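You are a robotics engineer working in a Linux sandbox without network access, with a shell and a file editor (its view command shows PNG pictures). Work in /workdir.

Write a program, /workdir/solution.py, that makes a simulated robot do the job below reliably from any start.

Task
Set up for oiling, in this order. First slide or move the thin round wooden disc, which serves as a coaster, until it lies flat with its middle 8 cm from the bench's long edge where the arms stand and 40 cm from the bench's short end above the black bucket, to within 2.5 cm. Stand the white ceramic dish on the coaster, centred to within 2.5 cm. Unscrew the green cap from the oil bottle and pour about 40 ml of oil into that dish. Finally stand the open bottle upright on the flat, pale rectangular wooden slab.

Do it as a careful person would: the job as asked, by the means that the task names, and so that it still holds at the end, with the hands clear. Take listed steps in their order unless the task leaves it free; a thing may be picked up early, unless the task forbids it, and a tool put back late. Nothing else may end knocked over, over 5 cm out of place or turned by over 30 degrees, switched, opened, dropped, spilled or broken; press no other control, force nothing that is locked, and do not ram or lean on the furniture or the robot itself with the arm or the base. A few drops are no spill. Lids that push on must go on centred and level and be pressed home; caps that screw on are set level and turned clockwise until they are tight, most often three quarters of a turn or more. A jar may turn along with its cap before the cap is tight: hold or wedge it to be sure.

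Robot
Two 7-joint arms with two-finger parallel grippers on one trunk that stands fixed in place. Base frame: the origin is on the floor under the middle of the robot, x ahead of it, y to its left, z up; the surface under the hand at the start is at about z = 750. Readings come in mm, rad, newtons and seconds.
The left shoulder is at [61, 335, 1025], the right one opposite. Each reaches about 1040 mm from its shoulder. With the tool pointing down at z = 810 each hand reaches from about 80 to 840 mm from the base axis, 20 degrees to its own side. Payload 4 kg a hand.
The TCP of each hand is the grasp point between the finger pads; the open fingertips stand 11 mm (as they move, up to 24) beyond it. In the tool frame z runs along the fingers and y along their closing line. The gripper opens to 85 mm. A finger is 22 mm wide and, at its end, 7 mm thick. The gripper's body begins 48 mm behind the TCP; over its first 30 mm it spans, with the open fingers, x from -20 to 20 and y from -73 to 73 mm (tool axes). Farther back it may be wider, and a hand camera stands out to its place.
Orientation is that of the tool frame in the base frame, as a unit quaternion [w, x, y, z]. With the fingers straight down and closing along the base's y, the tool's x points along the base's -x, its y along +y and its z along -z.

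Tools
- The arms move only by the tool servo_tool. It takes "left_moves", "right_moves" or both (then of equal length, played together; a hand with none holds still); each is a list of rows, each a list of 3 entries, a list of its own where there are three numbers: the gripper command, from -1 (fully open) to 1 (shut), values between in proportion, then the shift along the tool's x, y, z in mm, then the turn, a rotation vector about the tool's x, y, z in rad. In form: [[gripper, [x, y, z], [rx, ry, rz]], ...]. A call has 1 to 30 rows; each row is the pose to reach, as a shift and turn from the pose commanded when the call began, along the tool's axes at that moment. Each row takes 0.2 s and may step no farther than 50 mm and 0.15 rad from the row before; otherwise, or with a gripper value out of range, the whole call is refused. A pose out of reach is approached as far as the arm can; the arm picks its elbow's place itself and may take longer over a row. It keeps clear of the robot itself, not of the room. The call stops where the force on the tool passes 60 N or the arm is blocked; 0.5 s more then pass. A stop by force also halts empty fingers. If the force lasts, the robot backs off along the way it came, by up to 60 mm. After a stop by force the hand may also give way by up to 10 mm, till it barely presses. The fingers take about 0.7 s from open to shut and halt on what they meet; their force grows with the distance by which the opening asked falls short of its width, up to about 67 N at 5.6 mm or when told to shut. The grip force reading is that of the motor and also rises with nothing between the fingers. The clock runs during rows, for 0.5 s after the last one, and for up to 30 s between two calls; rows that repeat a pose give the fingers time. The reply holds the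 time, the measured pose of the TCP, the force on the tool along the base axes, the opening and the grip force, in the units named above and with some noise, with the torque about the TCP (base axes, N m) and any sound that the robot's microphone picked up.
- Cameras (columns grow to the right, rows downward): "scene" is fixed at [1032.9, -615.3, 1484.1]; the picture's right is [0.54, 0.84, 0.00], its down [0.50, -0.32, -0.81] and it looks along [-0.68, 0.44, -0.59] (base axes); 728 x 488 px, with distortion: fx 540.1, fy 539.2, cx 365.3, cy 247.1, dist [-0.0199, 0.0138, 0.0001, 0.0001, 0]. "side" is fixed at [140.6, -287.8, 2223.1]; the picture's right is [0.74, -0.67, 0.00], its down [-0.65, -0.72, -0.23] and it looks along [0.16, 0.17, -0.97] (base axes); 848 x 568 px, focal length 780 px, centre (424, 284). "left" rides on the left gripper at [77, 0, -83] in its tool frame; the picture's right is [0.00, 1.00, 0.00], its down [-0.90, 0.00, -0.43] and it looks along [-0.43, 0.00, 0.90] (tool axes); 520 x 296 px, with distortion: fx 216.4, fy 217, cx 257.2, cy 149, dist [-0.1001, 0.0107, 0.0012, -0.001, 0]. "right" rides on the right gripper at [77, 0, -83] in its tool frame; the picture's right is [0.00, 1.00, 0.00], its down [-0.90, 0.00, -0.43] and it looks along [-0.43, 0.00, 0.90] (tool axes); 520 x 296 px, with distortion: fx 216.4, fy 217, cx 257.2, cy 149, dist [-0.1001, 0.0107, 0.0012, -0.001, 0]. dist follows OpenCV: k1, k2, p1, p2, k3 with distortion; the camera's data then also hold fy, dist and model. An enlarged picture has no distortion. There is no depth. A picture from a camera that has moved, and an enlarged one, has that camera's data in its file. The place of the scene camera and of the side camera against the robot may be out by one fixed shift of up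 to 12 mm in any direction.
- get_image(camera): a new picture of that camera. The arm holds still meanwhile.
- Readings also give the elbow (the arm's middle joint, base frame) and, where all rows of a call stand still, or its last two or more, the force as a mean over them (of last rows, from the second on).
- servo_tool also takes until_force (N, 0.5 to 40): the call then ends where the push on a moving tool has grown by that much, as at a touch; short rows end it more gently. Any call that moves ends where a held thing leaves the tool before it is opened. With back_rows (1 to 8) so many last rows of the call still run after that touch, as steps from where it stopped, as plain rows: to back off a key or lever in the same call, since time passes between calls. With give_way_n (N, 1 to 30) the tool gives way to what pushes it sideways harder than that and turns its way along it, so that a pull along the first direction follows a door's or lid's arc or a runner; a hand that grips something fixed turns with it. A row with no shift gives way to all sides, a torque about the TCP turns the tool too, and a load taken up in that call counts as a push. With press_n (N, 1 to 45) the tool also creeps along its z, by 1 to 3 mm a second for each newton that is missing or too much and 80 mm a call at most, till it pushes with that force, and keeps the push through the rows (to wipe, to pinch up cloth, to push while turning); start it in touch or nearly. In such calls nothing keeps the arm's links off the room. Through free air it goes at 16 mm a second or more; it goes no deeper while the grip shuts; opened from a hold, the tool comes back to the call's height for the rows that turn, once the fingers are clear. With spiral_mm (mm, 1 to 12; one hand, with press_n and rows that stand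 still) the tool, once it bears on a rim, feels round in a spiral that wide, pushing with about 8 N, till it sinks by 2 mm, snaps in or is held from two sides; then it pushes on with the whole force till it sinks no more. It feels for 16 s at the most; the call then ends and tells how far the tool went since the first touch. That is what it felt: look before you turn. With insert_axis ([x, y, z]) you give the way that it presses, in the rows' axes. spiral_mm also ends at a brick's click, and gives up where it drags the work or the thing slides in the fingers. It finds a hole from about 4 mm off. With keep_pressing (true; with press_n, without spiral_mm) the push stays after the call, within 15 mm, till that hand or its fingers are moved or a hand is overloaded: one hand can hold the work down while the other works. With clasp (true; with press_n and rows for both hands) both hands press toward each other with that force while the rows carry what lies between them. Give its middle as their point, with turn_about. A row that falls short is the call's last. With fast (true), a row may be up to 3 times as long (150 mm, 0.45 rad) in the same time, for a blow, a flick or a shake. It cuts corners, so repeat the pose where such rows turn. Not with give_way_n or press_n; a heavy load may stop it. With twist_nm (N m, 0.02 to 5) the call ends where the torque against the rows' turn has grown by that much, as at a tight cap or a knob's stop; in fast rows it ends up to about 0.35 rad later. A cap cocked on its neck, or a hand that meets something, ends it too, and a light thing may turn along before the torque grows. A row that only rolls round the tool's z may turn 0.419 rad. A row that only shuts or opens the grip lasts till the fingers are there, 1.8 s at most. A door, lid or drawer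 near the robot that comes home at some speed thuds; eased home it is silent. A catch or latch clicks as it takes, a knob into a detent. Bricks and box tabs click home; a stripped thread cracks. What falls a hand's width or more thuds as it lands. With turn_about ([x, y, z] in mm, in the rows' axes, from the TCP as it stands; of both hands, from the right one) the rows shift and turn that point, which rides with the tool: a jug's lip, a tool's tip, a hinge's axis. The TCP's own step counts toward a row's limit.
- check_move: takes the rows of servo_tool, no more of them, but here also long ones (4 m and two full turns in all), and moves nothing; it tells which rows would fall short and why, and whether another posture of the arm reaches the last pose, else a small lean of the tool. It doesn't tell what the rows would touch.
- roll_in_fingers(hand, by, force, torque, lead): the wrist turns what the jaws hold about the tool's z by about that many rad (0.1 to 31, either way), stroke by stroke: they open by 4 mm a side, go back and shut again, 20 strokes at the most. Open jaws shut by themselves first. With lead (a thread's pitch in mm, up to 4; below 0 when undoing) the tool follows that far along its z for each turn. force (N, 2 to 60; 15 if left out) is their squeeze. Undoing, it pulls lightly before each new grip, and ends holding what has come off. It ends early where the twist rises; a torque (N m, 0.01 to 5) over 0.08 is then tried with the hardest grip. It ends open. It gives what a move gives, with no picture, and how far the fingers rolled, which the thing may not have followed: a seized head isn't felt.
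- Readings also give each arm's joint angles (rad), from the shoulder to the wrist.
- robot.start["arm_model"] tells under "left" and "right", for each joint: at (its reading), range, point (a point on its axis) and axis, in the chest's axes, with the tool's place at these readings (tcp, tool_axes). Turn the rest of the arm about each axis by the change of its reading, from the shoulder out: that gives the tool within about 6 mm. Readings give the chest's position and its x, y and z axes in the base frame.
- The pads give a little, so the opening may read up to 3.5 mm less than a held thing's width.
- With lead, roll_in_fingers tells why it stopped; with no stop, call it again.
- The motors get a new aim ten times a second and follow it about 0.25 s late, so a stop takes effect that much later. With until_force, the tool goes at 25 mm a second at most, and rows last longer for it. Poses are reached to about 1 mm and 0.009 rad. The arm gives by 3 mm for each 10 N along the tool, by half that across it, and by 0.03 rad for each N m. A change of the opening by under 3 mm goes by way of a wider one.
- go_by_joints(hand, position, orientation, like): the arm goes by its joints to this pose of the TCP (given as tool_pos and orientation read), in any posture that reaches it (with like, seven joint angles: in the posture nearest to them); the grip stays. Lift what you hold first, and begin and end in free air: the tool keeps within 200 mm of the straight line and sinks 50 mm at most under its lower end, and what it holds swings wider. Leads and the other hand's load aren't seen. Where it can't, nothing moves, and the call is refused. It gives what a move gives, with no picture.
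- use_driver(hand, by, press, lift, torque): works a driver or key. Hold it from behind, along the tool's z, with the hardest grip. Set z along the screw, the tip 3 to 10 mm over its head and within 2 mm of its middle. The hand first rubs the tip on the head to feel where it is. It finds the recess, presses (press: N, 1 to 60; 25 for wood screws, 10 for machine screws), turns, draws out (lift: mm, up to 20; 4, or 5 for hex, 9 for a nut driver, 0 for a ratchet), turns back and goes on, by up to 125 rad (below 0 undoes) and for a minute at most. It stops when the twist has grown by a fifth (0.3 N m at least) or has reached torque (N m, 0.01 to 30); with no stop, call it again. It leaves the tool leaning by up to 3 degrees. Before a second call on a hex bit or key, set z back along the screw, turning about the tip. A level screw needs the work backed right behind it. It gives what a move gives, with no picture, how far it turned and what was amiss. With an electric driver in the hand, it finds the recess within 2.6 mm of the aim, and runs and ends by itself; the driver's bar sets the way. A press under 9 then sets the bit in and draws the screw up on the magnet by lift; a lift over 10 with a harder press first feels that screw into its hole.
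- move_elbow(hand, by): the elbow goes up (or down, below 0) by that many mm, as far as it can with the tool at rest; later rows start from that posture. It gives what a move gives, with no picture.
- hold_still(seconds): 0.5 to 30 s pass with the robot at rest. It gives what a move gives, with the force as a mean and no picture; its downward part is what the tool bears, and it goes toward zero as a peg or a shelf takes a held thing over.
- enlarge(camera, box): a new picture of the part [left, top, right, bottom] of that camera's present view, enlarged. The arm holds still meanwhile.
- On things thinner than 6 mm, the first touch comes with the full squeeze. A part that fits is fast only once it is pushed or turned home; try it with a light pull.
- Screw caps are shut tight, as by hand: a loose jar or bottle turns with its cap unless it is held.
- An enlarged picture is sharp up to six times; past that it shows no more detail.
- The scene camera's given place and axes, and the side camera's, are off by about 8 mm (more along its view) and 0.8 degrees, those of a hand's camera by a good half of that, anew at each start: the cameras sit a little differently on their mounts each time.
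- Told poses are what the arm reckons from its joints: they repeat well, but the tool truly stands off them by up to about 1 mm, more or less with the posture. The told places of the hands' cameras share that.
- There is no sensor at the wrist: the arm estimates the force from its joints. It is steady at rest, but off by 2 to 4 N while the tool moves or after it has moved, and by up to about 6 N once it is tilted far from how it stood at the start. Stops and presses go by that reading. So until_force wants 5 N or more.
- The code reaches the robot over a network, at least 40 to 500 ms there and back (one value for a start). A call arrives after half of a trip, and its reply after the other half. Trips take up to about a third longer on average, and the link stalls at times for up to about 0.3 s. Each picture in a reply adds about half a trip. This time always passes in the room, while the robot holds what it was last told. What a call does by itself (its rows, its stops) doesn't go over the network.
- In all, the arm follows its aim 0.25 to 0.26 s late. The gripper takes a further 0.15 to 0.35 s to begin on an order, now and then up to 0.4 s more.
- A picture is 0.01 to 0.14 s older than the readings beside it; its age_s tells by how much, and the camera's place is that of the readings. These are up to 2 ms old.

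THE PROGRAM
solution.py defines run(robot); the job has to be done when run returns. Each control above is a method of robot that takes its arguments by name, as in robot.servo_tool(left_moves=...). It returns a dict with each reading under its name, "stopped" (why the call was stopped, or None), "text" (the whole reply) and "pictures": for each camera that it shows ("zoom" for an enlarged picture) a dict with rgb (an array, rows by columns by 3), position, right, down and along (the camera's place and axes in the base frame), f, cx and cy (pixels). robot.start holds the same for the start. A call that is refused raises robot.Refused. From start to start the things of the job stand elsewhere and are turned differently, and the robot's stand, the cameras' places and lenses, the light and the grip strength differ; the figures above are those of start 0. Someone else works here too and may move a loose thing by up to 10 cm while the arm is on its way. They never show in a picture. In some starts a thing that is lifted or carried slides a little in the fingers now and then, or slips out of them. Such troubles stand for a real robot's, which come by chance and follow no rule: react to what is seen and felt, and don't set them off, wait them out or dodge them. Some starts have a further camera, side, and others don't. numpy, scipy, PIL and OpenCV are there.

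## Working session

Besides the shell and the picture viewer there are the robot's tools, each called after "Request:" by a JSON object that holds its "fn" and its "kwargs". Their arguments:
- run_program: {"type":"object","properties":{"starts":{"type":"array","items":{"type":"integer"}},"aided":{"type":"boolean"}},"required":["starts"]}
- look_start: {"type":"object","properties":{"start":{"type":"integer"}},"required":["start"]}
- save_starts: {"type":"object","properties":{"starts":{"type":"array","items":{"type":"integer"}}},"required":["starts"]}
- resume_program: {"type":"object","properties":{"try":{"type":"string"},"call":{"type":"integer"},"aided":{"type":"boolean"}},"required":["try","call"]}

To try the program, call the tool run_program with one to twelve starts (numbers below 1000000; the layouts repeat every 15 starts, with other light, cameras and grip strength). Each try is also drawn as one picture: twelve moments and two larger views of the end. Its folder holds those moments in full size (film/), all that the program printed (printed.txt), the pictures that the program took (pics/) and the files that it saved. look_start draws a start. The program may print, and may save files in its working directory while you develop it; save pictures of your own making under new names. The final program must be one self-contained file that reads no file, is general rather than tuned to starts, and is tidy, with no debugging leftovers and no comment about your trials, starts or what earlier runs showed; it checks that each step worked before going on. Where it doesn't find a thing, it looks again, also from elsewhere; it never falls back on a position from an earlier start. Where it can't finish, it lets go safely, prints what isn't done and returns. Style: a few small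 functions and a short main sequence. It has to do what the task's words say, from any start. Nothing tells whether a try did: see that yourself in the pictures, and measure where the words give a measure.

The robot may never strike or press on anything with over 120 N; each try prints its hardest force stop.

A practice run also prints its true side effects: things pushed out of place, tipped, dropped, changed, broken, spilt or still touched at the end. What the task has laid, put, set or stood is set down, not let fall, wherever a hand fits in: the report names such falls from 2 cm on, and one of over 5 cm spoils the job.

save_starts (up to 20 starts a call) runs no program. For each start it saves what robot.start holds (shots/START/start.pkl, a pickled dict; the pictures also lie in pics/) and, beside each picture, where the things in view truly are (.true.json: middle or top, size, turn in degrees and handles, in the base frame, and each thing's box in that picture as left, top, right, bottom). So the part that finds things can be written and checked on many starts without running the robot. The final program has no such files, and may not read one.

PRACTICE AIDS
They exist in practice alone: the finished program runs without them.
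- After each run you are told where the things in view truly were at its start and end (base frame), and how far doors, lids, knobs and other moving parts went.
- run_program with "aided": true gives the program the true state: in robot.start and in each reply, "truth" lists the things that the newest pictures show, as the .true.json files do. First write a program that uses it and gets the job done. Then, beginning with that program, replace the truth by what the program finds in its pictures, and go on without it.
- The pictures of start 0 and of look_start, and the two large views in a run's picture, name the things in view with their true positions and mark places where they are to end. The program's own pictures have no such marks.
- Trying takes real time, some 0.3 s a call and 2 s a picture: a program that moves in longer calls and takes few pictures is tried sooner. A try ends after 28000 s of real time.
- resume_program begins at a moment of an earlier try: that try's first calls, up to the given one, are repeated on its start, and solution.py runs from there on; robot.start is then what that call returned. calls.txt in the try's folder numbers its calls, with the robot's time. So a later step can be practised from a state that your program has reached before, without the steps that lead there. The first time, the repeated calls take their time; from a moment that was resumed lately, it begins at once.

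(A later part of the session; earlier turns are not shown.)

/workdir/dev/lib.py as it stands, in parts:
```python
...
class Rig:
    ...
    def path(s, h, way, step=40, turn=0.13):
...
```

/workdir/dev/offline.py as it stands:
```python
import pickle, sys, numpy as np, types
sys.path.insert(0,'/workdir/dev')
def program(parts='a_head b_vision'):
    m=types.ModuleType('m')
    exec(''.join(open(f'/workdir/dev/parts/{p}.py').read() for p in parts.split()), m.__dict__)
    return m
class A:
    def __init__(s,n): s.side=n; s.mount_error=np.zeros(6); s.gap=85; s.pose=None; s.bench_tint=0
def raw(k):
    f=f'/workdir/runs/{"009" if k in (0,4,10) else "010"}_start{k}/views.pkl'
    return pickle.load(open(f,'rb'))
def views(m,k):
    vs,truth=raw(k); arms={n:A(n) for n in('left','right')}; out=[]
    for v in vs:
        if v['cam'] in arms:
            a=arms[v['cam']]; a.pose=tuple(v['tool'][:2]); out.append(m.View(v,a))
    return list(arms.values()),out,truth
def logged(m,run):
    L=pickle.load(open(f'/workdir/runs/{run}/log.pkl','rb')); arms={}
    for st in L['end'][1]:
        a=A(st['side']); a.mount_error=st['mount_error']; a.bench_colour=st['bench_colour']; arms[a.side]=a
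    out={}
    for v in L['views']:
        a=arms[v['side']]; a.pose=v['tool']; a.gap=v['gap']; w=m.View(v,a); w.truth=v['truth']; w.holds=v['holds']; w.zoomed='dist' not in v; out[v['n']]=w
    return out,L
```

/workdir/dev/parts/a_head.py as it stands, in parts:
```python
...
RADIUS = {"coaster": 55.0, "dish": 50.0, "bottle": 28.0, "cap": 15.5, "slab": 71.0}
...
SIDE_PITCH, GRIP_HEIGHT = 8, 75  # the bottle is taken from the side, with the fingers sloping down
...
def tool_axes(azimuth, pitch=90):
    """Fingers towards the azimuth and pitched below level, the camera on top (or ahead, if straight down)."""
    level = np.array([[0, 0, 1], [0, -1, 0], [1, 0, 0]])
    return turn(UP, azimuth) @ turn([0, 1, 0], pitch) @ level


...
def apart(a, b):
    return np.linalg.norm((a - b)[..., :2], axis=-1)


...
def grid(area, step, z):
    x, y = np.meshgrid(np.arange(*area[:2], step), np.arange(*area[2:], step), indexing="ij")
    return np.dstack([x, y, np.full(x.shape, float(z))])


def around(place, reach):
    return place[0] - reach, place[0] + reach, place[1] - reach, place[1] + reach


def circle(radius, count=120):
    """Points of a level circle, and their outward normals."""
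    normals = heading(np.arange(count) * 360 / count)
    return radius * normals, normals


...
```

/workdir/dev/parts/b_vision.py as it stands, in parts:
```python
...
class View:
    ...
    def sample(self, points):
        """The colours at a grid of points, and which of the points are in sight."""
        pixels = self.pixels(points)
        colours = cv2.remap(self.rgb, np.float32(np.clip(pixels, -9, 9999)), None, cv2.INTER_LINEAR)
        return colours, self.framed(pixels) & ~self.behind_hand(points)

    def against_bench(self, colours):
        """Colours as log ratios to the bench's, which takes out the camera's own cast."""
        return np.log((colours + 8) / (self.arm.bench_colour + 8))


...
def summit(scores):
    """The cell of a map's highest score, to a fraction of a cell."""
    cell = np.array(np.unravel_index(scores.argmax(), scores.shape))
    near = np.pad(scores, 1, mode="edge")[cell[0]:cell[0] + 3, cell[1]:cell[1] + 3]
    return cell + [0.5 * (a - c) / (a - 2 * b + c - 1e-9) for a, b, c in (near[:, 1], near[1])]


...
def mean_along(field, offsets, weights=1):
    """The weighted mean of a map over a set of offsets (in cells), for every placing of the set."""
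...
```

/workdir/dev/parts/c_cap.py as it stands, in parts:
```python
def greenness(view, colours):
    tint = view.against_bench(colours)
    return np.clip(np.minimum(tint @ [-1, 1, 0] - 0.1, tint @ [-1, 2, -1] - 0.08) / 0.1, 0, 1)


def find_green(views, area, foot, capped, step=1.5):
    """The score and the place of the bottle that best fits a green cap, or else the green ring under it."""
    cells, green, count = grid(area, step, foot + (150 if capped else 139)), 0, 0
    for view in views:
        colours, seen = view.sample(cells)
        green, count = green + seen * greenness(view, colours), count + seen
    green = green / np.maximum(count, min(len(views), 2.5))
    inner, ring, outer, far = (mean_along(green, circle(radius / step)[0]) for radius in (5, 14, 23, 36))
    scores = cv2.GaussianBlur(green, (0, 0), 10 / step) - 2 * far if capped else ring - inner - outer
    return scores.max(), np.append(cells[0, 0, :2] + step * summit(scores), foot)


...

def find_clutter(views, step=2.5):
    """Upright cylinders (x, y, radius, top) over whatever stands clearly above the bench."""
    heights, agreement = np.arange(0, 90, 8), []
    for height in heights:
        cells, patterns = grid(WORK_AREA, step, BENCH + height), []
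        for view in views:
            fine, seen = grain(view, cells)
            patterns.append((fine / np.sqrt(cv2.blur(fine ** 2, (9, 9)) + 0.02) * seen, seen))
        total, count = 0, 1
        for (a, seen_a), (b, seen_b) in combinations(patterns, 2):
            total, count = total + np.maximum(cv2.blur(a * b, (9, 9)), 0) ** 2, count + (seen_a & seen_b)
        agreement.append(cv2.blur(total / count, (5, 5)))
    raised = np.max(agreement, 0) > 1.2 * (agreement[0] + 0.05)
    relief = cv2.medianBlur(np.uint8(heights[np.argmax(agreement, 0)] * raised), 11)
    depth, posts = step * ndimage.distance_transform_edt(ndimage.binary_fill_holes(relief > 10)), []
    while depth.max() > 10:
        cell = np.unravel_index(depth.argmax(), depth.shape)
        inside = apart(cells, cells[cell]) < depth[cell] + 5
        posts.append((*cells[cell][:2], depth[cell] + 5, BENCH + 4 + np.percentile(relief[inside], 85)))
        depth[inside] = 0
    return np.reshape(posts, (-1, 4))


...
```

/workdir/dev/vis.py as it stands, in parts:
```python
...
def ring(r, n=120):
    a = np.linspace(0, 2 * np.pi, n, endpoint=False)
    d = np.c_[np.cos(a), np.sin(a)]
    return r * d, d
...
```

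```bash
cd /workdir && for s in 14 19 3; do echo "--- $s"; grep "^==\|Trouble\|short\|refused\|would be\|joints" runs/015_start$s/log.txt | cut -c1-230 | head -48; done
```

```text
--- 14
== survey # None t 0.0
   # 3 joints left [-0.152, 0.073, -0.005, 1.515, 0.002, 1.557, 0.15] t 9.2
   # 4 joints right [-0.213, 0.072, -0.07, 1.515, 0.007, 1.555, 0.14] t 16.9
== slide the coaster into place # 20 t 48.6
== stand the dish on the coaster # 34 t 90.7
== unscrew the cap # 55 t 137.2
   # 56 joints left [-0.628, 0.517, 0.024, 1.911, 1.817, -1.614, -0.693] t 147.7
== pour the oil # 88 t 234.4
Trouble: -0.20215859802081582 is not a number from 0 to 520
== let go # 90 t 238.1
== survey # 101 t 262.4
   # 103 joints left [-0.279, 0.073, -0.138, 1.513, 0.007, 1.555, 0.136] t 272.8
   # 104 joints right [-0.126, 0.068, 0.024, 1.522, 0.0, 1.55, 0.152] t 274.7
   # 123 joints left [-0.131, 0.072, 0.019, 1.513, 0.0, 1.562, 0.148] t 312.3
   # 124 joints right [-0.033, 0.063, 0.127, 1.524, -0.007, 1.55, 0.164] t 313.5
== pour the oil # 140 t 344.8
   # 141 joints left [-0.665, 0.513, -0.024, 1.915, 1.826, -1.587, -0.703] t 363.8
== stand the bottle on the slab # 231 t 464.9
== survey # 244 t 490.4
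   # 246 joints left [-0.206, 0.07, -0.065, 1.517, 0.009, 1.552, 0.136] t 500.9
   # 247 joints right [-0.108, 0.068, 0.047, 1.518, -0.005, 1.555, 0.157] t 502.8
   # 266 joints left [-0.145, 0.072, 0.01, 1.515, -0.005, 1.557, 0.154] t 542.0
   # 267 joints right [-0.061, 0.066, 0.094, 1.518, -0.005, 1.555, 0.155] t 543.4
   # 286 joints left [-0.091, 0.072, 0.065, 1.515, -0.005, 1.559, 0.157] t 581.9
   # 287 joints right [-0.159, 0.068, -0.007, 1.517, -0.002, 1.555, 0.152] t 583.5
   # 290 left servo_tool STOP left hand out of reach, approached as far as the arm can: row 8 (row 8: joint 6 at its end (1 is at the shoulder); short by 8.0 mm and 0.052 rad) [ 522.4  -21.5 1157.8] gap 85.3
Trouble: the left hand did not get to its place: it fell short
== let go # 290 t 591.4
   # 295 left servo_tool STOP left hand out of reach, approached as far as the arm can: row 2 (row 2: joint 6 at its end (1 is at the shoulder); short by 11.0 mm and 0.017 rad) [ 520.6  -20.1 1171.9] gap 45.2
== survey # 296 t 602.9
   # 299 joints left [-0.094, 0.066, 0.059, 1.52, -0.003, 1.553, 0.157] t 606.1
   # 300 joints right [-0.155, 0.072, -0.003, 1.515, -0.002, 1.555, 0.152] t 607.1
== slide the coaster into place # 316 t 640.0
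== stand the dish on the coaster # 347 t 707.3
== survey # 369 t 753.8
   # 372 joints left [-0.093, 0.068, 0.065, 1.518, -0.009, 1.555, 0.154] t 755.9
   # 373 joints right [-0.063, 0.07, 0.089, 1.518, -0.002, 1.557, 0.154] t 757.1
   # 392 joints left [-0.134, 0.068, 0.019, 1.52, -0.002, 1.552, 0.15] t 795.2
   # 393 joints right [-0.059, 0.066, 0.098, 1.52, -0.003, 1.553, 0.157] t 796.5
   # 412 joints left [-0.133, 0.072, 0.021, 1.515, -0.002, 1.557, 0.154] t 833.9
   # 413 joints right [-0.11, 0.072, 0.042, 1.513, -0.002, 1.56, 0.147] t 835.5
   # 416 left servo_tool STOP left hand out of reach, approached as far as the arm can: row 8 (row 8: joint 6 at its end (1 is at the shoulder); short by 8.0 mm and 0.052 rad) [ 521.7  -21.9 1159.3] gap 84.7
Trouble: the left hand did not get to its place: it fell short
== let go # 416 t 843.2
   # 421 left servo_tool STOP left hand out of reach, approached as far as the arm can: row 1 (row 1: joint 6 at its end (1 is at the shoulder); short by 12.0 mm and 0.0 rad) [ 521.2  -21.1 1161.6] gap 44.9
== survey # 422 t 854.9
   # 425 joints left [-0.079, 0.068, 0.08, 1.518, -0.009, 1.557, 0.155] t 857.6
   # 426 joints right [-0.108, 0.068, 0.044, 1.52, 0.002, 1.552, 0.148] t 858.6
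--- 19
== survey # None t 0.0
   # 3 joints left [-0.257, 0.073, -0.113, 1.515, 0.003, 1.555, 0.141] t 9.4
   # 4 joints right [-0.147, 0.072, 0.005, 1.517, -0.002, 1.557, 0.154] t 17.0
== slide the coaster into place # 20 t 44.0
== stand the dish on the coaster # 32 t 72.4
== unscrew the cap # 54 t 115.2
   # 55 joints left [-0.639, 0.517, 0.01, 1.908, 1.82, -1.606, -0.695] t 125.1
Trouble: the bottle has slid in the fingers
== let go # 69 t 138.3
== survey # 80 t 158.3
   # 82 joints left [-0.176, 0.068, -0.028, 1.518, 0.0, 1.553, 0.152] t 168.3
   # 83 joints right [-0.113, 0.068, 0.037, 1.518, 0.0, 1.555, 0.154] t 169.5
== unscrew the cap # 99 t 196.8
   # 100 joints left [-0.637, 0.513, 0.012, 1.911, 1.819, -1.604, -0.696] t 213.6
== pour the oil # 132 t 290.9
== stand the bottle on the slab # 214 t 355.4
== survey # 227 t 377.4
   # 229 joints left [-0.215, 0.07, -0.07, 1.518, 0.003, 1.552, 0.141] t 387.9
   # 230 joints right [-0.136, 0.068, 0.01, 1.518, 0.003, 1.552, 0.147] t 388.7
refused it found no way there; nothing moved
refused it found no way there; nothing moved
refused it found no way there; nothing moved
refused it found no way there; nothing moved
--- 3
== survey # None t 0.0
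   # 3 joints left [-0.105, 0.068, 0.047, 1.52, 0.0, 1.555, 0.15] t 7.4
   # 4 joints right [-0.103, 0.07, 0.054, 1.518, -0.005, 1.555, 0.154] t 14.8
== slide the coaster into place # 20 t 42.5
== stand the dish on the coaster # 32 t 75.2
== unscrew the cap # 53 t 115.1
   # 54 joints left [-0.637, 0.513, 0.012, 1.915, 1.815, -1.602, -0.688] t 125.0
== pour the oil # 86 t 205.1
== stand the bottle on the slab # 170 t 273.8
== survey # 183 t 294.7
   # 185 joints left [-0.271, 0.07, -0.133, 1.517, 0.01, 1.55, 0.136] t 304.3
   # 186 joints right [-0.166, 0.07, -0.014, 1.517, -0.002, 1.555, 0.15] t 305.5
   # 205 joints left [-0.124, 0.068, 0.026, 1.518, -0.002, 1.555, 0.148] t 338.7
   # 206 joints right [-0.066, 0.065, 0.093, 1.52, -0.007, 1.553, 0.152] t 339.7
   # 225 joints left [-0.082, 0.068, 0.075, 1.52, -0.005, 1.553, 0.157] t 373.1
   # 226 joints right [-0.112, 0.07, 0.04, 1.517, 0.002, 1.557, 0.154] t 374.5
   # 229 left servo_tool STOP left hand out of reach, approached as far as the arm can: row 8 (row 8: joint 6 at its end (1 is at the shoulder); short by 8.0 mm and 0.052 rad) [ 521.1  -21.9 1158.3] gap 85.1
Trouble: the left hand did not get to its place: it fell short
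== let go # 229 t 381.5
   # 234 left servo_tool STOP left hand out of reach, approached as far as the arm can: row 2 (row 2: joint 6 at its end (1 is at the shoulder); short by 11.0 mm and 0.035 rad) [ 521.   -20.2 1171. ] gap 45.1
== survey # 235 t 391.6
   # 238 joints left [-0.099, 0.07, 0.056, 1.518, -0.002, 1.557, 0.155] t 393.9
   # 239 joints right [-0.112, 0.066, 0.044, 1.518, -0.007, 1.555, 0.15] t 394.7
   # 258 joints left [-0.136, 0.072, 0.016, 1.513, -0.002, 1.56, 0.148] t 429.8
   # 259 joints right [-0.061, 0.068, 0.101, 1.518, -0.01, 1.555, 0.162] t 430.9
   # 278 joints left [-0.087, 0.068, 0.072, 1.52, -0.009, 1.553, 0.162] t 464.9
   # 279 joints right [-0.096, 0.066, 0.059, 1.52, -0.005, 1.553, 0.155] t 466.3
   # 282 left servo_tool STOP left hand out of reach, approached as far as the arm can: row 8 (row 8: joint 6 at its end (1 is at the shoulder); short by 15.0 mm and 0.105 rad) [ 516.2  -24.9 1157.5] gap 85.1
Trouble: the left hand did not get to its place: it fell short
== let go # 282 t 473.5
   # 287 left servo_tool STOP left hand out of reach, approached as far as the arm can: row 1 (row 1: joint 6 at its end (1 is at the shoulder); short by 12.0 mm and 0.0 rad) [ 515.1  -24.2 1161.1] gap 45.1
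== survey # 288 t 483.6
   # 291 joints left [-0.087, 0.07, 0.065, 1.518, 0.0, 1.555, 0.15] t 485.5
   # 292 joints right [-0.096, 0.066, 0.059, 1.52, -0.005, 1.553, 0.154] t 486.3
   # 311 joints left [-0.157, 0.07, -0.009, 1.515, 0.0, 1.555, 0.147] t 521.1
   # 312 joints right [-0.056, 0.07, 0.106, 1.517, -0.01, 1.557, 0.164] t 522.1
   # 331 joints left [-0.101, 0.068, 0.049, 1.518, 0.0, 1.553, 0.152] t 556.3
   # 332 joints right [-0.08, 0.065, 0.075, 1.524, -0.005, 1.55, 0.157] t 557.7
   # 335 left servo_tool STOP left hand out of reach, approached as far as the arm can: row 8 (row 8: joint 6 at its end (1 is at the shoulder); short by 15.0 mm and 0.105 rad) [ 515.6  -25.4 1159.5] gap 85.1
Trouble: the left hand did not get to its place: it fell short
== let go # 335 t 564.8
   # 340 left servo_tool STOP left hand out of reach, approached as far as the arm can: row 1 (row 1: joint 6 at its end (1 is at the shoulder); short by 12.0 mm and 0.0 rad) [ 514.6  -25.  1162.6] gap 45.1
== survey # 341 t 575.4
   # 344 joints left [-0.047, 0.066, 0.113, 1.522, -0.009, 1.552, 0.161] t 577.2
   # 345 joints right [-0.08, 0.07, 0.077, 1.518, -0.005, 1.555, 0.159] t 578.1
   # 364 joints left [-0.131, 0.068, 0.021, 1.518, 0.0, 1.555, 0.154] t 612.6
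   # 365 joints right [-0.054, 0.068, 0.106, 1.518, -0.009, 1.557, 0.155] t 613.7
   # 384 joints left [-0.068, 0.07, 0.087, 1.517, -0.003, 1.557, 0.159] t 647.0
```

```bash
cd /workdir && for s in 11 14 19 3; do echo "--- $s"; awk '/== survey/{p=1} /== (slide|stand|unscrew|pour)/{p=0; print} p' runs/015_start$s/log.txt | grep "^==\|find_\|search" | cut -c1-100 | paste -sd'|' | sed 's/   # [0-9]* find_outline//g; s/   # [0-9]* find_green/ green/g; s/     search [a-z]*//g; s/|== /\n== /g; s/  */ /g' | cut -c1-1300 | head -8; done
```

```text
--- 11
== survey # None t 0.0| corner 0.49 [361. 377.6 750. ] 0| coaster 0.62 [ 469.5 -213.7 750. ] 0| 1.0 err [-0.5 -0.7]| dish 0.59 [938.7 252.5 750. ] 0| dish 0.12 [ 329.1 -229. 780. ] 0| 1.0 err [-2.3 -0.5]| slab 0.59 [753.3 141.6 750. ] 135| 1.0 err [-1.7 -1.4]| green 0.63 [434.5 315.3 750. ]| green 0.00 [719.2 290.8 775. ]| 1.0 err [ 0.5 -0.7]
== slide the coaster into place # 20 t 47.3
== stand the dish on the coaster # 32 t 82.2
== unscrew the cap # 53 t 129.0
== pour the oil # 86 t 223.2
== stand the bottle on the slab # 166 t 305.7
== survey # 179 t 331.8| coaster 0.49 [442.5 -27.1 750. ] 0| 1.0 err [-0.5 -0.1]| dish 0.43 [ 838.2 -623.4 750. ] 0| dish 0.55 [444.6 -35. 780. ] 0| 1.0 err [-0.4 -3. ]| slab 0.47 [754. 141.9 750. ] 135| 1.0 err [-1. -1.1]| green 0.08 [754.3 142.8 750. ]| green 0.11 [752.9 143. 775. ]| 0.0 err [ 1.3 -1.2]| coaster 0.45 [442.7 -27. 750. ] 0| 1.0 err [-0.3 0. ]| dish 0.48 [ 838.7 -623.4 750. ] 0| dish 0.52 [444.4 -31.4 780. ] 0| 1.0 err [-0.6 0.6]| slab 0.46 [753.6 142. 750. ] 135| 1.0 err [-1.4 -1. ]| green 0.20 [787. 159.6 750. ]| green 0.36 [753.4 143.3 775. ]| 1.0 err [0.4 1.3]| dish 0.67 [441. -31.8 780. ] 0| dish 0.66 [440.9 -32. 780. ] 0| dish 0.63 [440. -32.3 780. ] 0| dish 0.53 [443.8 -28.2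 780. ] 0
--- 14
== survey # None t 0.0| corner 0.57 [261.5 328.5 750. ] 0| coaster 0.66 [ 344.5 -257.9 750. ] 0| 1.0 err [-0.5 0.1]| dish 0.68 [576.6 74. 750. ] 0| dish 0.09 [ 196.6 -125.4 780. ] 0| 1.0 err [-1.4 -1. ]| slab 0.65 [ 587.8 -158.8 750. ] 144| 1.0 err [-1.2 0.2]| green 0.75 [348.6 234.7 750. ]| green 0.00 [ 437.8 -308.8 775. ]| 1.0 err [-1.4 -0.3]
== slide the coaster into place # 20 t 48.6
== stand the dish on the coaster # 34 t 90.7
== unscrew the cap # 55 t 137.2
== pour the oil # 88 t 234.4
== survey # 101 t 262.4| coaster 0.25 [ 584.5 -163. 750. ] 0| 0.0 err [-0.7 -1.4]| dish 0.40 [ 738.4 -672.5 750. ] 0| dish 0.64 [339.5 -74.4 780. ] 0| 1.0 err [-0.5 -0.4]| slab 0.65 [ 588. -158.8 750. ] 144| 1.0 err [-1. 0.2]| green 0.19 [430.3 114.1 750. ]| green 0.04 [483.2 -13.4 775. ]| 0.0 err [ 0.3 -1.3]| coaster 0.27 [338.7 -70.9 750. ] 0| 0.0 err [-0.7 -1.4]| dish 0.45 [ 740.1 -672.5 750. ] 0| dish 0.61 [339.5 -73.9 780. ] 0| 1.0 err [-0.5 0.1]| slab 0.64 [ 587.9 -158.6 750. ] 144| 1.0 err [-1.1 0.4]| green 0.23 [430.3 113.9 750. ]| green 0.04 [ 464.5 -136.1 775. ]| 1.0 err [-0.7 1.9]
== pour the oil # 140 t 344.8
== stand the bottle on the slab # 231 t 464.9
--- 19
== survey # None t 0.0| corner 0.48 [311.4 327.9 750. ] 0| coaster 0.61 [ 401. -170.9 750. ] 0| 1.0 err [ 0. -0.9]| dish 0.52 [915.2 177.5 750. ] 0| dish 0.15 [ 288.3 -246.5 780. ] 0| 1.0 err [4.2 0.5]| slab 0.63 [560.3 -6. 750. ] 15| 1.0 err [ 0.3 -2. ]| green 0.71 [373.7 289.6 750. ]| green 0.00 [688.1 39.8 775. ]| 1.0 err [0.7 1.6]
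== slide the coaster into place # 20 t 44.0
== stand the dish on the coaster # 32 t 72.4
== unscrew the cap # 54 t 115.2
== survey # 80 t 158.3| coaster 0.30 [390.3 -74.1 750. ] 0| 0.0 err [ 0.1 -3.1]| dish 0.36 [389.8 -69.2 750. ] 0| dish 0.60 [392.7 -76.5 780. ] 0| 1.0 err [-0.3 -1.5]| slab 0.63 [560.4 -5.7 750. ] 15| 1.0 err [ 0.4 -1.7]| green 0.76 [388.6 248.2 750. ]| green 0.00 [ 654.9 -114.1 775. ]| 1.0 err [-1.4 -0.8]
== unscrew the cap # 99 t 196.8
== pour the oil # 132 t 290.9
== stand the bottle on the slab # 214 t 355.4
--- 3
== survey # None t 0.0| corner 0.51 [310.7 429.3 750. ] 0| coaster 0.60 [ 529.1 -105.9 750. ] 0| 1.0 err [-0.9 -0.9]| dish 0.66 [699.6 73.8 750. ] 0| dish -0.04 [678.1 43.1 780. ] 0| 1.0 err [-1.4 -2.2]| slab 0.60 [534. 62.3 750. ] 66| 1.0 err [-1. -0.7]| green 0.77 [405.8 373.6 750. ]| green 0.00 [384. -87.7 775. ]| 1.0 err [-3.2 3.6]
== slide the coaster into place # 20 t 42.5
== stand the dish on the coaster # 32 t 75.2
== unscrew the cap # 53 t 115.1
== pour the oil # 86 t 205.1
== stand the bottle on the slab # 170 t 273.8
== survey # 183 t 294.7| coaster 0.40 [392.4 28.7 750. ] 0| 1.0 err [ 0.4 -0.3]| dish 0.35 [ 787.1 -571.7 750. ] 0| dish 0.51 [390.7 30.9 780. ] 0| 1.0 err [-1.3 -0.1]| slab 0.47 [534.6 62.2 750. ] 66| 1.0 err [-0.4 -0.8]| green 0.07 [538.7 88.4 750. ]| green 0.12 [534.3 60.3 775. ]| 0.0 err [ 1.6 -1.9]| coaster 0.42 [392.7 29.5 750. ] 0| 1.0 err [0.7 0.5]| dish 0.37 [ 788.7 -571.7 750. ] 0| dish 0.50 [391. 31.5 780. ] 0| 1.0 err [-1. 0.5]| slab 0.48 [534.3 61.9 750. ] 66| 1.0 err [-0.7 -1.1]| green 0.15 [547.5 65.2 750. ]| green 0.17 [535.3 59. 775. ]| 0.0 err [ 1.6 -1.9]
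== let go # 229 t 381.5
```

```bash
cd /workdir && sed -n '/== unscrew/,/== survey/p' runs/015_start19/log.txt | head -30 | cut -c1-200; grep "oil_in\|find_neck" runs/015_start19/log.txt | awk '{printf "%s ", ($3=="oil_in_dish")? $4"@"$8 : "n"$5}'; echo; for s in 14 3; do grep "oil_in\|find_neck" runs/015_start$s/log.txt | awk '{printf "%s ", ($3=="oil_in_dish")? $4"@"$8 : "n"$5}'; echo; done; grep "check" runs/015_start*/log.txt | cut -d: -f2 | awk '{printf "%s %s; ", $2, $3}'
```

```text
== unscrew the cap # 54 t 115.2
   # 55 joints left [-0.639, 0.517, 0.01, 1.908, 1.82, -1.606, -0.695] t 125.1
   # 55 best_grip bottle [373.7 289.6 750. ] az -70 z -0.14 cam -70
   # 57 find_green 0.77 [371.  287.1 750. ]
     check bottle 3.7 err [-2.  -0.9]
   # 59 find_green 0.82 [371.4 285.7 750. ]
     check bottle 1.5 err [-1.6 -2.3]
   # 61 find_neck 0.8 2.0 True
   # 63 find_neck -0.6 0.5 True
   # 65 find_neck -1.6 -2.0 True
   # 67 find_neck 2.7 -0.5 True
   # 67 best_grip bottle [481.4  87.9 750. ] az -70 z -0.14 cam -70
      truth oil bottle [371.0, 287.0, 829.0] -> [369.0, 290.0, 855.0] tilt 2
   # 69 find_neck 1.9 -12.5 True
Trouble: the bottle has slid in the fingers
== let go # 69 t 138.3
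   # 72 best_grip bottle [390.5 247.4 750. ] az -70 z -0.14 cam -70
      truth oil bottle [370.0, 290.0, 855.0] -> [370.0, 290.0, 869.0] tilt 2
   # 73 route [378 277 871] [386 263 870] [390 249 870] [390 249 870]
      truth oil bottle [370.0, 290.0, 869.0] -> [388.0, 253.0, 864.0] tilt 3
      truth oil bottle [388.0, 253.0, 864.0] -> [388.0, 253.0, 830.0] tilt 3
   # 75 left servo_tool STOP stopped in row 14 (left hand): the force on the tool changed by as much as was asked; the commanded pose now lies on the row's line, as far along as the tool go [389.7 249
      truth oil bottle [388.0, 253.0, 830.0] -> [390.0, 249.0, 829.0] tilt 0
== survey # 80 t 158.3
== unscrew the cap # 99 t 196.8
   # 100 joints left [-0.637, 0.513, 0.012, 1.911, 1.819, -1.604, -0.696] t 213.6
   # 100 best_grip bottle [388.6 248.2 750. ] az -70 z -0.14 cam -70
   # 102 find_green 0.78 [387.3 248.3 750. ]
     check bottle 1.2 err [-2.7 -0.7]
   # 104 find_green 0.82 [387.8 246.9 750. ]
n2.0 n0.5 n-2.0 n-0.5 n-12.5 n2.5 n1.0 n-1.5 n-1.0 n-1.0 n-0.5 n-0.5 n-4.5 n-4.5 0.0@60.1 n-4.5 0.0@62.9 n-4.5 0.0@66.2 n-4.5 0.0@68.9 n-4.5 0.0@72.1 n-4.5 0.0@74.8 n-4.5 0.0@78.1 n-4.5 0.0@80.8 n-4.5 0.0@84.1 n-4.5 6.3@86.9 9.7@86.9 12.0@86.9 n-4.5 18.3@87.4 18.9@87.4 n-5.0 24.0@88.2 26.3@88.2 n-4.5 28.6@88.5 n-4.5 33.5@89.0 35.2@89.0 n-4.5 38.7@89.7 44.7@0.3 n-4.5 n-5.0 n0.5 
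n0.5 n-0.5 n-2.5 n-2.5 n-2.0 n-2.0 n-2.0 n2.5 n-1.0 n-0.5 n-0.5 n0.0 n0.0 0.0@59.9 n-0.5 0.0@63.1 n-0.5 0.0@66.1 n0.0 0.0@68.9 n0.0 0.0@72.1 n0.0 0.0@75.0 n0.0 0.0@77.8 n0.0 0.0@81.1 n0.0 0.0@84.1 n-0.5 8.0@86.8 11.3@86.8 15.0@86.8 16.6@86.8 n0.0 21.3@87.6 23.6@87.6 n0.0 26.8@88.1 28.2@88.1 n0.0 30.0@88.5 n0.0 33.5@88.7 39.5@0.4 n0.0 n0.0 n1.5 
n2.0 n0.0 n-3.0 n-2.0 n-2.0 n-2.0 n-2.5 n-2.5 n-2.0 0.0@60.1 n-2.5 0.0@63.2 n-2.0 0.0@65.6 n-2.5 0.0@69.2 n-2.0 0.0@72.1 n-2.0 0.0@74.8 n-2.0 0.0@78.3 n-2.0 0.0@80.6 n-1.5 0.0@84.4 n-1.0 5.6@87.0 9.7@87.0 12.0@87.0 n-2.5 17.3@87.3 18.3@87.3 n-1.0 22.7@88.1 25.0@88.1 n-1.0 26.3@88.1 n-1.5 30.9@89.3 33.5@89.3 35.2@89.3 n-2.0 38.7@89.8 44.7@0.1 n-2.0 n-2.5 n0.0 
coaster 0.5; coaster 0.3; coaster 0.2; coaster 0.3; coaster 2.5; coaster 1.5; dish 1.7; dish 0.5; dish 0.5; dish 4.4; dish 2.2; bottle 0.4; bottle 1.2; bottle 2.8; dish 4.2; slab 1.2; slab 1.1; dish 3.4; dish 0.2; dish 0.9; dish 5.6; coaster 0.3; coaster 0.6; coaster 0.2; coaster 0.2; coaster 1.9; coaster 1.2; dish 0.9; dish 0.5; dish 0.4; dish 0.5; dish 1.4; bottle 1.5; bottle 1.3; bottle 2.3; dish 2.4; bottle 3.0; bottle 1.1; dish 1.5; slab 1.2; slab 1.5; dish 4.5; dish 0.7; dish 1.4; dish 6.8; coaster 13.0; coaster 0.3; coaster 0.4; coaster 0.4; coaster 0.3; coaster 0.5; coaster 0.9; dish 1.2; dish 0.3; dish 1.6; dish 0.8; dish 0.8; dish 3.8; dish 0.7; dish 0.8; dish 5.9; coaster 0.8; coaster 0.7; coaster 0.5; coaster 0.4; coaster 2.0; coaster 1.6; dish 0.9; dish 1.5; dish 0.1; dish 0.7; dish 1.0; bottle 3.7; bottle 1.5; bottle 1.2; bottle 1.5; bottle 4.1; dish 0.6; slab inf; slab 5.3; dish 2.0; dish 1.5; dish 7.6; dish 7.0; coaster 0.5; coaster 0.6; coaster 0.2; coaster 0.1; coaster 0.9; coaster 0.5; dish 0.6; dish 0.1; dish 1.4; dish 0.1; dish 1.7; bottle 4.0; bottle 2.0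; bottle 4.3; dish 3.6; slab 6.4; slab 4.0; dish 4.5; dish 1.1; dish 1.5; dish 7.4; 
```

```bash
cd /workdir && sed -n '/== survey # 244/,/== survey # 369/p' runs/015_start14/log.txt | grep -v "joints\|route\|STOP" | cut -c1-110 | sed 's/   # [0-9]* find_outline//g; s/   # [0-9]* find_green/ green/g;s/  */ /g' | head -70 | paste -sd'|' | fold -w 220; sed -n '/== stand the bottle/,/== survey/p' runs/015_start14/log.txt | cut -c1-120 | head -20; ls runs/015_start19/pics | head -50 | tr '\n' ' '
```

```text
== survey # 244 t 490.4| coaster 0.43 [326.4 -74.4 750. ] 0| search coaster 1.0 err [-12.6 -2.4]| dish 0.42 [ 738.8 -672.5 750. ] 0| dish 0.58 [340. -76.1 780. ] 0| search dish 1.0 err [ 0. -2.1]| slab 0.52 [ 588.1 -158.
7 750. ] 144| search slab 1.0 err [-0.9 0.3]| green 0.11 [391.9 317.6 750. ]| green 0.19 [ 590.4 -160.2 775. ]| search bottle 0.0 err [-0.9 1.1]| coaster 0.39 [329.1 -77.1 750. ] 0| search coaster 1.0 err [-9.9 -5.1]| di
sh 0.46 [ 741. -672.5 750. ] 0| dish 0.51 [339.8 -73.4 780. ] 0| search dish 1.0 err [-0.2 0.6]| slab 0.53 [ 587.9 -158.5 750. ] 144| search slab 1.0 err [-1.1 0.5]| green 0.12 [ 603.8 -198.2 750. ]| green 0.18 [ 590.7 -
161.3 775. ]| search bottle 0.0 err [-0.9 1.1]|Trouble: the left hand did not get to its place: it fell short|== let go # 290 t 591.4|== survey # 296 t 602.9| coaster 0.41 [326.2 -74.6 750. ] 0| search coaster 1.0 err [-
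12.8 -2.6]| dish 0.43 [ 737.3 -672.5 750. ] 0| dish 0.55 [340.3 -75.8 780. ] 0| search dish 1.0 err [ 0.3 -1.8]| slab 0.52 [ 588. -158.7 750. ] 144| search slab 1.0 err [-1. 0.3]| green 0.09 [391.7 318.1 750. ]| green 0.
22 [ 590.5 -160.1 775. ]| search bottle 1.0 err [ 0.5 -0.1]|== slide the coaster into place # 316 t 640.0| # 316 best_grip dish [340.3 -75.8 780. ] az -10 z -0.94 cam -100| dish 0.65 [335.9 -75. 780. ] 0| check dish 4.5 
err [-4.1 -1. ]| dish 0.63 [335.2 -75.1 780. ] 0| check dish 0.7 err [-4.8 -1.1]| dish 0.59 [334.2 -76.1 780. ] 0| check dish 1.4 err [-5.8 -2.1]| dish 0.53 [339.3 -71.6 780. ] 0| check dish 6.8 err [-0.7 2.4]| truth oil
 dish [340.0, -74.0, 801.0] -> [337.0, -76.0, 802.0] tilt 3| truth oil dish [337.0, -76.0, 802.0] -> [336.0, -76.0, 816.0] tilt 3| # 326 best_grip dish [ 349.2 -208.3 750. ] az -20 z -0.94 cam -110| truth oil dish [336.0
, -76.0, 816.0] -> [351.0, -208.0, 816.0] tilt 2| truth oil dish [351.0, -208.0, 816.0] -> [350.0, -208.0, 772.0] tilt 2| # 333 best_grip coaster [326.2 -74.6 750. ] az 30 z -1.00 cam 30| coaster 0.70 [339.1 -73. 750. ] 
0| check coaster 13.0 err [ 0.1 -1. ]| # 335 best_grip coaster [339.1 -73. 750. ] az 30 z -1.00 cam 30| coaster 0.71 [339.3 -72.9 750. ] 0| check coaster 0.3 err [ 0.3 -0.9]| coaster 0.67 [339.7 -73.1 750. ] 0| check coa
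ster 0.4 err [ 0.7 -1.1]| coaster 0.45 [340.1 -73.1 750. ] 0| check coaster 0.4 err [ 1.1 -1.1]| coaster 0.42 [340.4 -73.2 750. ] 0| coaster 0.42 [340.4 -73.2 750. ] 0| check coaster 0.3 err [ 1.4 -1.2]| coaster 0.72 [34
0.6 -72.2 750. ] 0| check coaster 0.5 err [ 0.6 -0.2]|== stand the dish on the coaster # 347 t 707.3| coaster 0.66 [339.8 -72.6 750. ] 0| check coaster 0.9 err [-0.2 -0.6]| # 350 best_grip dish [ 349.2 -208.3 750. ] az -
30 z -0.94 cam -120| dish 0.66 [ 348. -207.9 750. ] 0| check dish 1.2 err [-3. 0.1]
== stand the bottle on the slab # 231 t 464.9
   # 233 find_outline slab 0.64 [ 589.1 -158.9  750. ] 144
     check slab 1.2 err [0.1 0.1]
   # 233 best_grip bottle [ 589.1 -158.9  775. ] az -70 z -0.14 cam -70
   # 235 find_neck 2.7 0.0 False
   # 235 route [490 -93 872] [ 504 -103  871] [ 518 -112  870] [ 532 -121  869] [ 546 -130  868] [ 560 -139  867] [ 574 
      truth oil bottle [475.0, -87.0, 877.0] -> [589.0, -160.0, 868.0] tilt 0
   # 237 find_neck 1.9 0.0 False
      truth oil bottle [589.0, -160.0, 868.0] -> [590.0, -160.0, 854.0] tilt 0
   # 238 left servo_tool STOP stopped in row 8 (left hand): the force on the tool changed by as much as was asked; the c
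   # 239 find_outline slab 0.40 [ 764.9 -239.4  750. ] 96
   # 239 find_outline slab 0.38 [ 589.9 -157.6  750. ] 144
     check slab 1.5 err [0.9 1.4]
   # 242 find_neck 2.7 1.5 False
== survey # 244 t 490.4
000_left.json 000_left.png 000_right.json 000_right.png 000_scene.json 000_scene.png 000_side.json 000_side.png 001_left.json 001_left.png 002_right.json 002_right.png 008_left.json 008_left.png 011_left.json 011_left.png 013_left.json 013_left.png 016_left.json 016_left.png 018_right.json 018_right.png 021_right.json 021_right.png 023_right.json 023_right.png 025_right.json 025_right.png 028_right.json 028_right.png 030_right.json 030_right.png 032_right.json 032_right.png 034_right.json 034_right.png 038_right.json 038_right.png 042_right.json 042_right.png 048_left.json 048_left.png 050_left.json 050_left.png 052_left.json 052_left.png 055_left.json 055_left.png 066_left.json 066_left.png 
```

```bash
cd /workdir && cat > /tmp/r1.py <<'EOF'
import sys; sys.path.insert(0,'/workdir/dev')
import offline, numpy as np, cv2
m=offline.program('a_head b_vision c_cap d_arm e_job')
rows=[]
for run,n0,n1 in (('015_start11',179,198),('015_start3',183,202),('015_start14',244,263),('015_start19',227,246),('015_start14',101,120)):
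    V,L=offline.logged(m,run)
    vs=[v for n,v in V.items() if n0<n<=n1]
    t=vs[-1].truth['oil bottle']['centre']; foot=np.array([t[0],t[1],t[2]-79])
    cells=m.grid(m.around(foot,50),1,foot[2]+139); row=[]
    for v in vs[:9]:
        c,seen=v.sample(cells); g=m.greenness(v,c)*seen
        row.append(np.vstack([np.uint8(c*seen[...,None]),np.uint8(np.dstack([g]*3)*255)]))
    while len(row)<9: row.append(np.zeros_like(row[0]))
    rows.append(np.hstack(row))
im=np.vstack(rows); cv2.imwrite('my/ring.png',cv2.resize(im[...,::-1],None,fx=1.2,fy=1.2))
EOF
python /tmp/r1.py
```

```text
(no output)
```

View /workdir/my/ring.png

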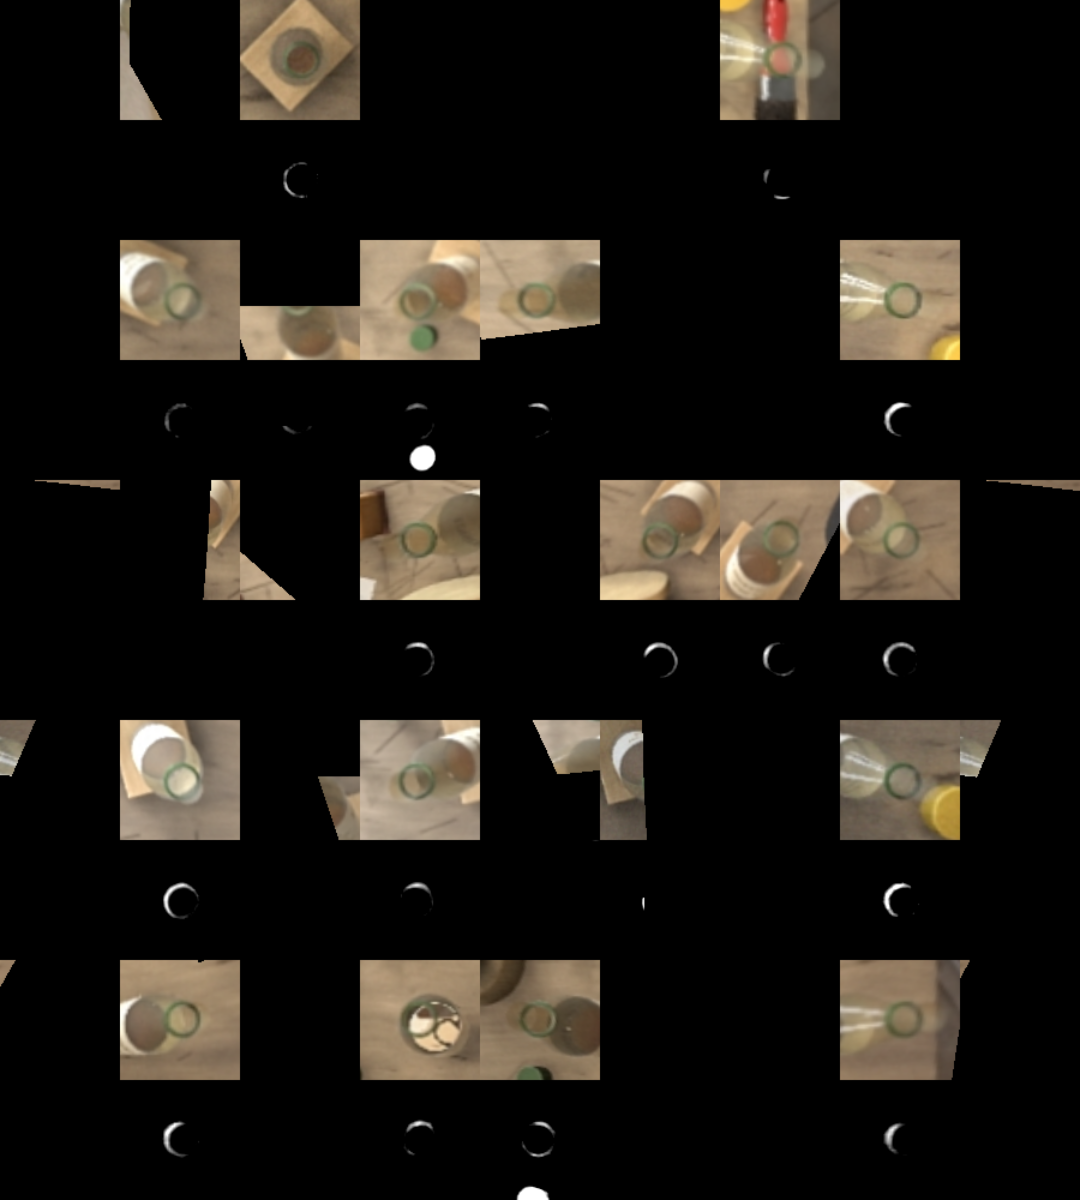

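```bash
cd /workdir && cat > /tmp/r2.py <<'EOF'
import sys; sys.path.insert(0,'/workdir/dev')
import offline, numpy as np, cv2
m=offline.program('a_head b_vision c_cap d_arm e_job')
def ring(views,area,foot,step=1.5,mode=0):
    cells,green,count=m.grid(area,step,foot+139),0,0
    for v in views:
        c,seen=v.sample(cells)
        t=np.float32(v.against_bench(c)@[-1,1,0])
        if mode==0: g=np.clip((t-cv2.GaussianBlur(t,(0,0),4/step)-0.01)/0.04,0,1)
        if mode==1: g=np.clip((t-cv2.morphologyEx(t,cv2.MORPH_OPEN,np.ones((7,7)))-0.03)/0.08,0,1)
        if mode==2: g=np.clip((t-cv2.morphologyEx(t,cv2.MORPH_OPEN,np.ones((7,7)))-0.03)/0.08,0,1)*(t>0.03)
        if mode==3: g=np.clip((t-0.04)/0.1,0,1)
        green,count=green+seen*g,count+seen
    green=green/np.maximum(count,min(len(views),2.5))
    inner,r,outer=(m.mean_along(green,m.circle(x/step)[0]) for x in (7,14,21))
    return cells,r-inner-outer
cases=[('015_start11',179,198),('015_start11',200,218),('015_start3',183,202),('015_start3',204,222),('015_start14',244,263),('015_start14',265,283),('015_start19',227,246),('015_start14',101,120),('015_start14',122,140),('015_start14',141,143),('015_start14',143,145),('013_start1',219,220),('013_start10',220,230),('013_start13',236,245)]
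cache={}
for run,n0,n1 in cases:
    if run not in cache: cache[run]=offline.logged(m,run)
    V,L=cache[run]
    vs=[v for n,v in V.items() if n0<n<=n1]
    t=vs[-1].truth['oil bottle']['centre']; foot=np.array([t[0],t[1],t[2]-79]); out=[]
    for mode in range(4):
        cells,s=ring(vs,(300,1000,-600,400),foot[2],mode=mode); near=m.apart(cells,foot)<12
        out.append('%.2f/%.2f'%(s[near].max(),s[m.apart(cells,foot)>25].max()))
    print(run,n0,len(vs),out)
EOF
python /tmp/r2.py
```

```text
015_start11 179 9 ['0.65/0.24', '0.56/0.11', '0.51/0.09', '0.37/0.06']
015_start11 200 8 ['0.69/0.19', '0.63/0.17', '0.61/0.14', '0.48/0.10']
015_start3 183 9 ['0.43/0.24', '0.35/0.15', '0.33/0.11', '0.33/0.11']
015_start3 204 8 ['0.44/0.24', '0.39/0.10', '0.39/0.09', '0.34/0.07']
015_start14 244 9 ['0.74/0.21', '0.68/0.10', '0.68/0.10', '0.59/0.08']
015_start14 265 8 ['0.45/0.19', '0.48/0.14', '0.49/0.14', '0.42/0.10']
015_start19 227 9 ['0.59/0.18', '0.49/0.13', '0.49/0.13', '0.51/0.09']
015_start14 101 9 ['0.50/0.18', '0.49/0.11', '0.49/0.11', '0.40/0.10']
015_start14 122 8 ['0.62/0.19', '0.60/0.14', '0.60/0.14', '0.51/0.11']
015_start14 141 1 ['0.84/0.23', '0.87/0.15', '0.87/0.16', '0.76/0.18']
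015_start14 143 1 ['0.78/0.31', '0.74/0.20', '0.74/0.21', '0.58/0.21']
013_start1 219 1 ['0.91/0.31', '0.88/0.19', '0.88/0.21', '0.62/0.12']
013_start10 220 1 ['0.96/0.27', '0.99/0.21', '0.99/0.21', '0.96/0.12']
013_start13 236 1 ['0.99/0.23', '0.99/0.23', '0.93/0.26', '0.77/0.19']
```

```bash
cd /workdir && python - <<'EOF'
p='dev/parts/c_cap.py'; s=open(p).read()
old=s[s.index('def find_green'):s.index('def find_clutter')]
new='''def green_lines(view, colours):
    """Where thin lines are greener than what lies beside them."""
    tint = np.float32(view.against_bench(colours) @ [-1, 1, 0])
    return np.clip((cv2.morphologyEx(tint, cv2.MORPH_TOPHAT, np.ones((7, 7))) - 0.03) / 0.08, 0, 1)


def find_bottle(views, area, foot, capped, step=1.5):
    """The score and the place of the bottle that best fits a green cap, or else the green ring under it."""
    cells, green, count = grid(area, step, foot + (150 if capped else 139)), 0, 0
    for view in views:
        colours, seen = view.sample(cells)
        green, count = green + seen * (greenness if capped else green_lines)(view, colours), count + seen
    green = green / np.maximum(count, min(len(views), 2.5))
    inner, ring, outer, far = (mean_along(green, circle(radius / step)[0]) for radius in (7, 14, 21, 36))
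    scores = cv2.GaussianBlur(green, (0, 0), 10 / step) - 2 * far if capped else ring - inner - outer
    return scores.max(), np.append(cells[0, 0, :2] + step * summit(scores), foot)


def find_neck(view, back=0):
    """Seen from the side grip, or this far back from it: the green ring's offset across and up, and if it is capped."""
    tcp, axes = view.tool
    ahead, _, upright = tool_axes(0, SIDE_PITCH) @ axes.T
    across, up = np.moveaxis(grid((-28, 28, 100, 175), 0.5, 0)[..., :2], -1, 0)
    front = tcp + (back + 2) * axes[:, 2] - GRIP_HEIGHT * upright - RADIUS["cap"] * ahead
    colours, seen = view.sample(front + across[..., None] * axes[:, 1] + up[..., None] * upright)
    green = seen & (greenness(view, cv2.GaussianBlur(colours, (0, 0), 1)) > 0.5)
    patches = ndimage.label(ndimage.binary_closing(ndimage.binary_opening(green), np.ones((9, 17))))[0]
    areas = np.bincount(patches.ravel(), minlength=2)[1:] / 4
    if areas.max() < 10:
        return np.inf, np.inf, None
    neck = patches == 1 + areas.argmax()
    global AREA; AREA = areas.max(), np.ptp(up[neck])
    return across[neck].mean(), up[neck].min() - 138, bool(areas.max() > 230)


'''
s=s.replace(old,new); open(p,'w').write(s)
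EOF
cat > /tmp/r3.py <<'EOF'
import sys; sys.path.insert(0,'/workdir/dev')
import offline, numpy as np, cv2
m=offline.program('a_head b_vision c_cap d_arm e_job')
for run in ('015_start19','015_start3','015_start11','015_start14'):
    V,L=offline.logged(m,run); out=[]
    for n,v in V.items():
        tcp,ax=v.tool
        if v.arm.side=='left' and abs(ax[2,2]+0.139)<0.02 and ax[2,0]>0.95 and tcp[2]<900:
            t=v.truth['oil bottle']; c=np.array(t['centre']); back=max(0,round((np.linalg.norm((c-tcp)[:2])-2)/10)*10) if v.holds is None else 0
            a,u,cap=m.find_neck(v,back)
            out.append('%d b%d %.1f/%.1f(%.0f,t%s) %s A%d h%d'%(n,back,a,u,c[2]-4-tcp[2]+back*.139,t['tilt'],'C' if cap else 'o',*m.AREA))
    print(run,' | '.join(out))
EOF
python /tmp/r3.py
```

```text
015_start19 61 b50 1.7/2.5(-0,t0) C A376 h19 | 63 b20 1.2/1.5(-1,t0) C A417 h20 | 65 b0 0.1/0.0(-1,t0) C A493 h21 | 67 b0 3.6/1.5(-0,t0) C A473 h20 | 69 b0 2.7/-8.0(-6,t2) C A585 h24 | 106 b50 1.0/2.5(-0,t0) C A391 h19 | 108 b20 1.1/2.0(0,t0) C A478 h20 | 110 b0 1.5/0.5(-1,t0) C A475 h21 | 112 b0 4.1/1.0(-1,t0) C A456 h20 | 114 b0 3.5/1.0(-1,t0) C A462 h20 | 116 b0 4.0/1.5(-2,t0) C A460 h20 | 124 b0 6.3/1.5(-2,t0) o A51 h6 | 137 b0 4.0/-1.5(-2,t2) o A79 h7 | 139 b0 5.7/-2.0(-2,t2) o A65 h8 | 218 b0 5.5/-1.5(-2,t2) o A68 h8 | 220 b0 4.3/-2.0(-2,t2) o A79 h7 | 225 b60 7.9/0.5(-2,t0) o A27 h2
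015_start3 60 b50 1.9/2.5(-0,t0) C A353 h18 | 62 b20 1.2/2.5(0,t0) C A366 h19 | 64 b0 1.0/0.5(-1,t0) C A462 h21 | 66 b0 3.3/1.0(-1,t1) C A451 h20 | 68 b0 3.4/1.0(-1,t1) C A441 h20 | 70 b0 3.1/1.0(-1,t1) C A452 h20 | 78 b0 4.1/0.5(-1,t0) o A51 h6 | 91 b0 2.8/0.5(-1,t0) o A64 h7 | 93 b0 3.9/1.0(-2,t0) o A55 h6 | 174 b0 3.8/1.0(-2,t1) o A56 h6 | 176 b0 2.8/0.5(-2,t0) o A67 h7 | 181 b60 4.1/1.0(-2,t0) o A39 h3
015_start11 60 b50 0.6/6.0(-0,t0) C A362 h15 | 62 b20 0.7/1.5(0,t0) C A401 h18 | 64 b0 1.3/0.5(-1,t0) C A368 h16 | 66 b0 1.6/0.5(-1,t0) C A362 h16 | 68 b0 1.5/0.5(-1,t0) C A357 h16 | 70 b0 1.5/0.0(-0,t0) C A403 h17 | 78 b0 5.2/0.5(-0,t0) o A39 h4 | 91 b0 2.7/0.0(0,t0) o A62 h5 | 93 b0 4.1/0.0(-0,t0) o A53 h5 | 170 b0 3.9/0.0(-0,t1) o A54 h5 | 172 b0 1.5/0.5(0,t0) o A54 h3 | 177 b60 -4.7/1.0(-0,t0) o A27 h2
015_start14 62 b50 1.3/1.5(-1,t0) C A432 h21 | 64 b20 -0.0/1.5(-0,t0) C A480 h21 | 66 b0 1.0/0.5(-0,t0) C A480 h21 | 68 b0 2.5/0.5(-1,t0) C A469 h21 | 70 b0 2.0/0.5(-0,t0) C A469 h21 | 72 b0 2.4/0.5(-0,t0) C A480 h22 | 80 b0 4.3/0.5(-0,t0) o A55 h7 | 147 b50 3.4/3.0(0,t0) o A47 h5 | 149 b20 2.9/1.0(-1,t0) o A55 h6 | 151 b0 2.5/2.0(-0,t0) o A63 h6 | 153 b0 3.5/2.0(-1,t0) o A60 h6 | 158 b0 3.1/2.0(-1,t0) o A59 h6 | 160 b0 2.9/2.5(0,t0) o A56 h6 | 235 b0 3.6/2.5(-0,t1) o A54 h6 | 237 b0 2.9/2.0(-0,t0) o A69 h6 | 242 b60 3.3/2.0(-1,t0) o A51 h3
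```

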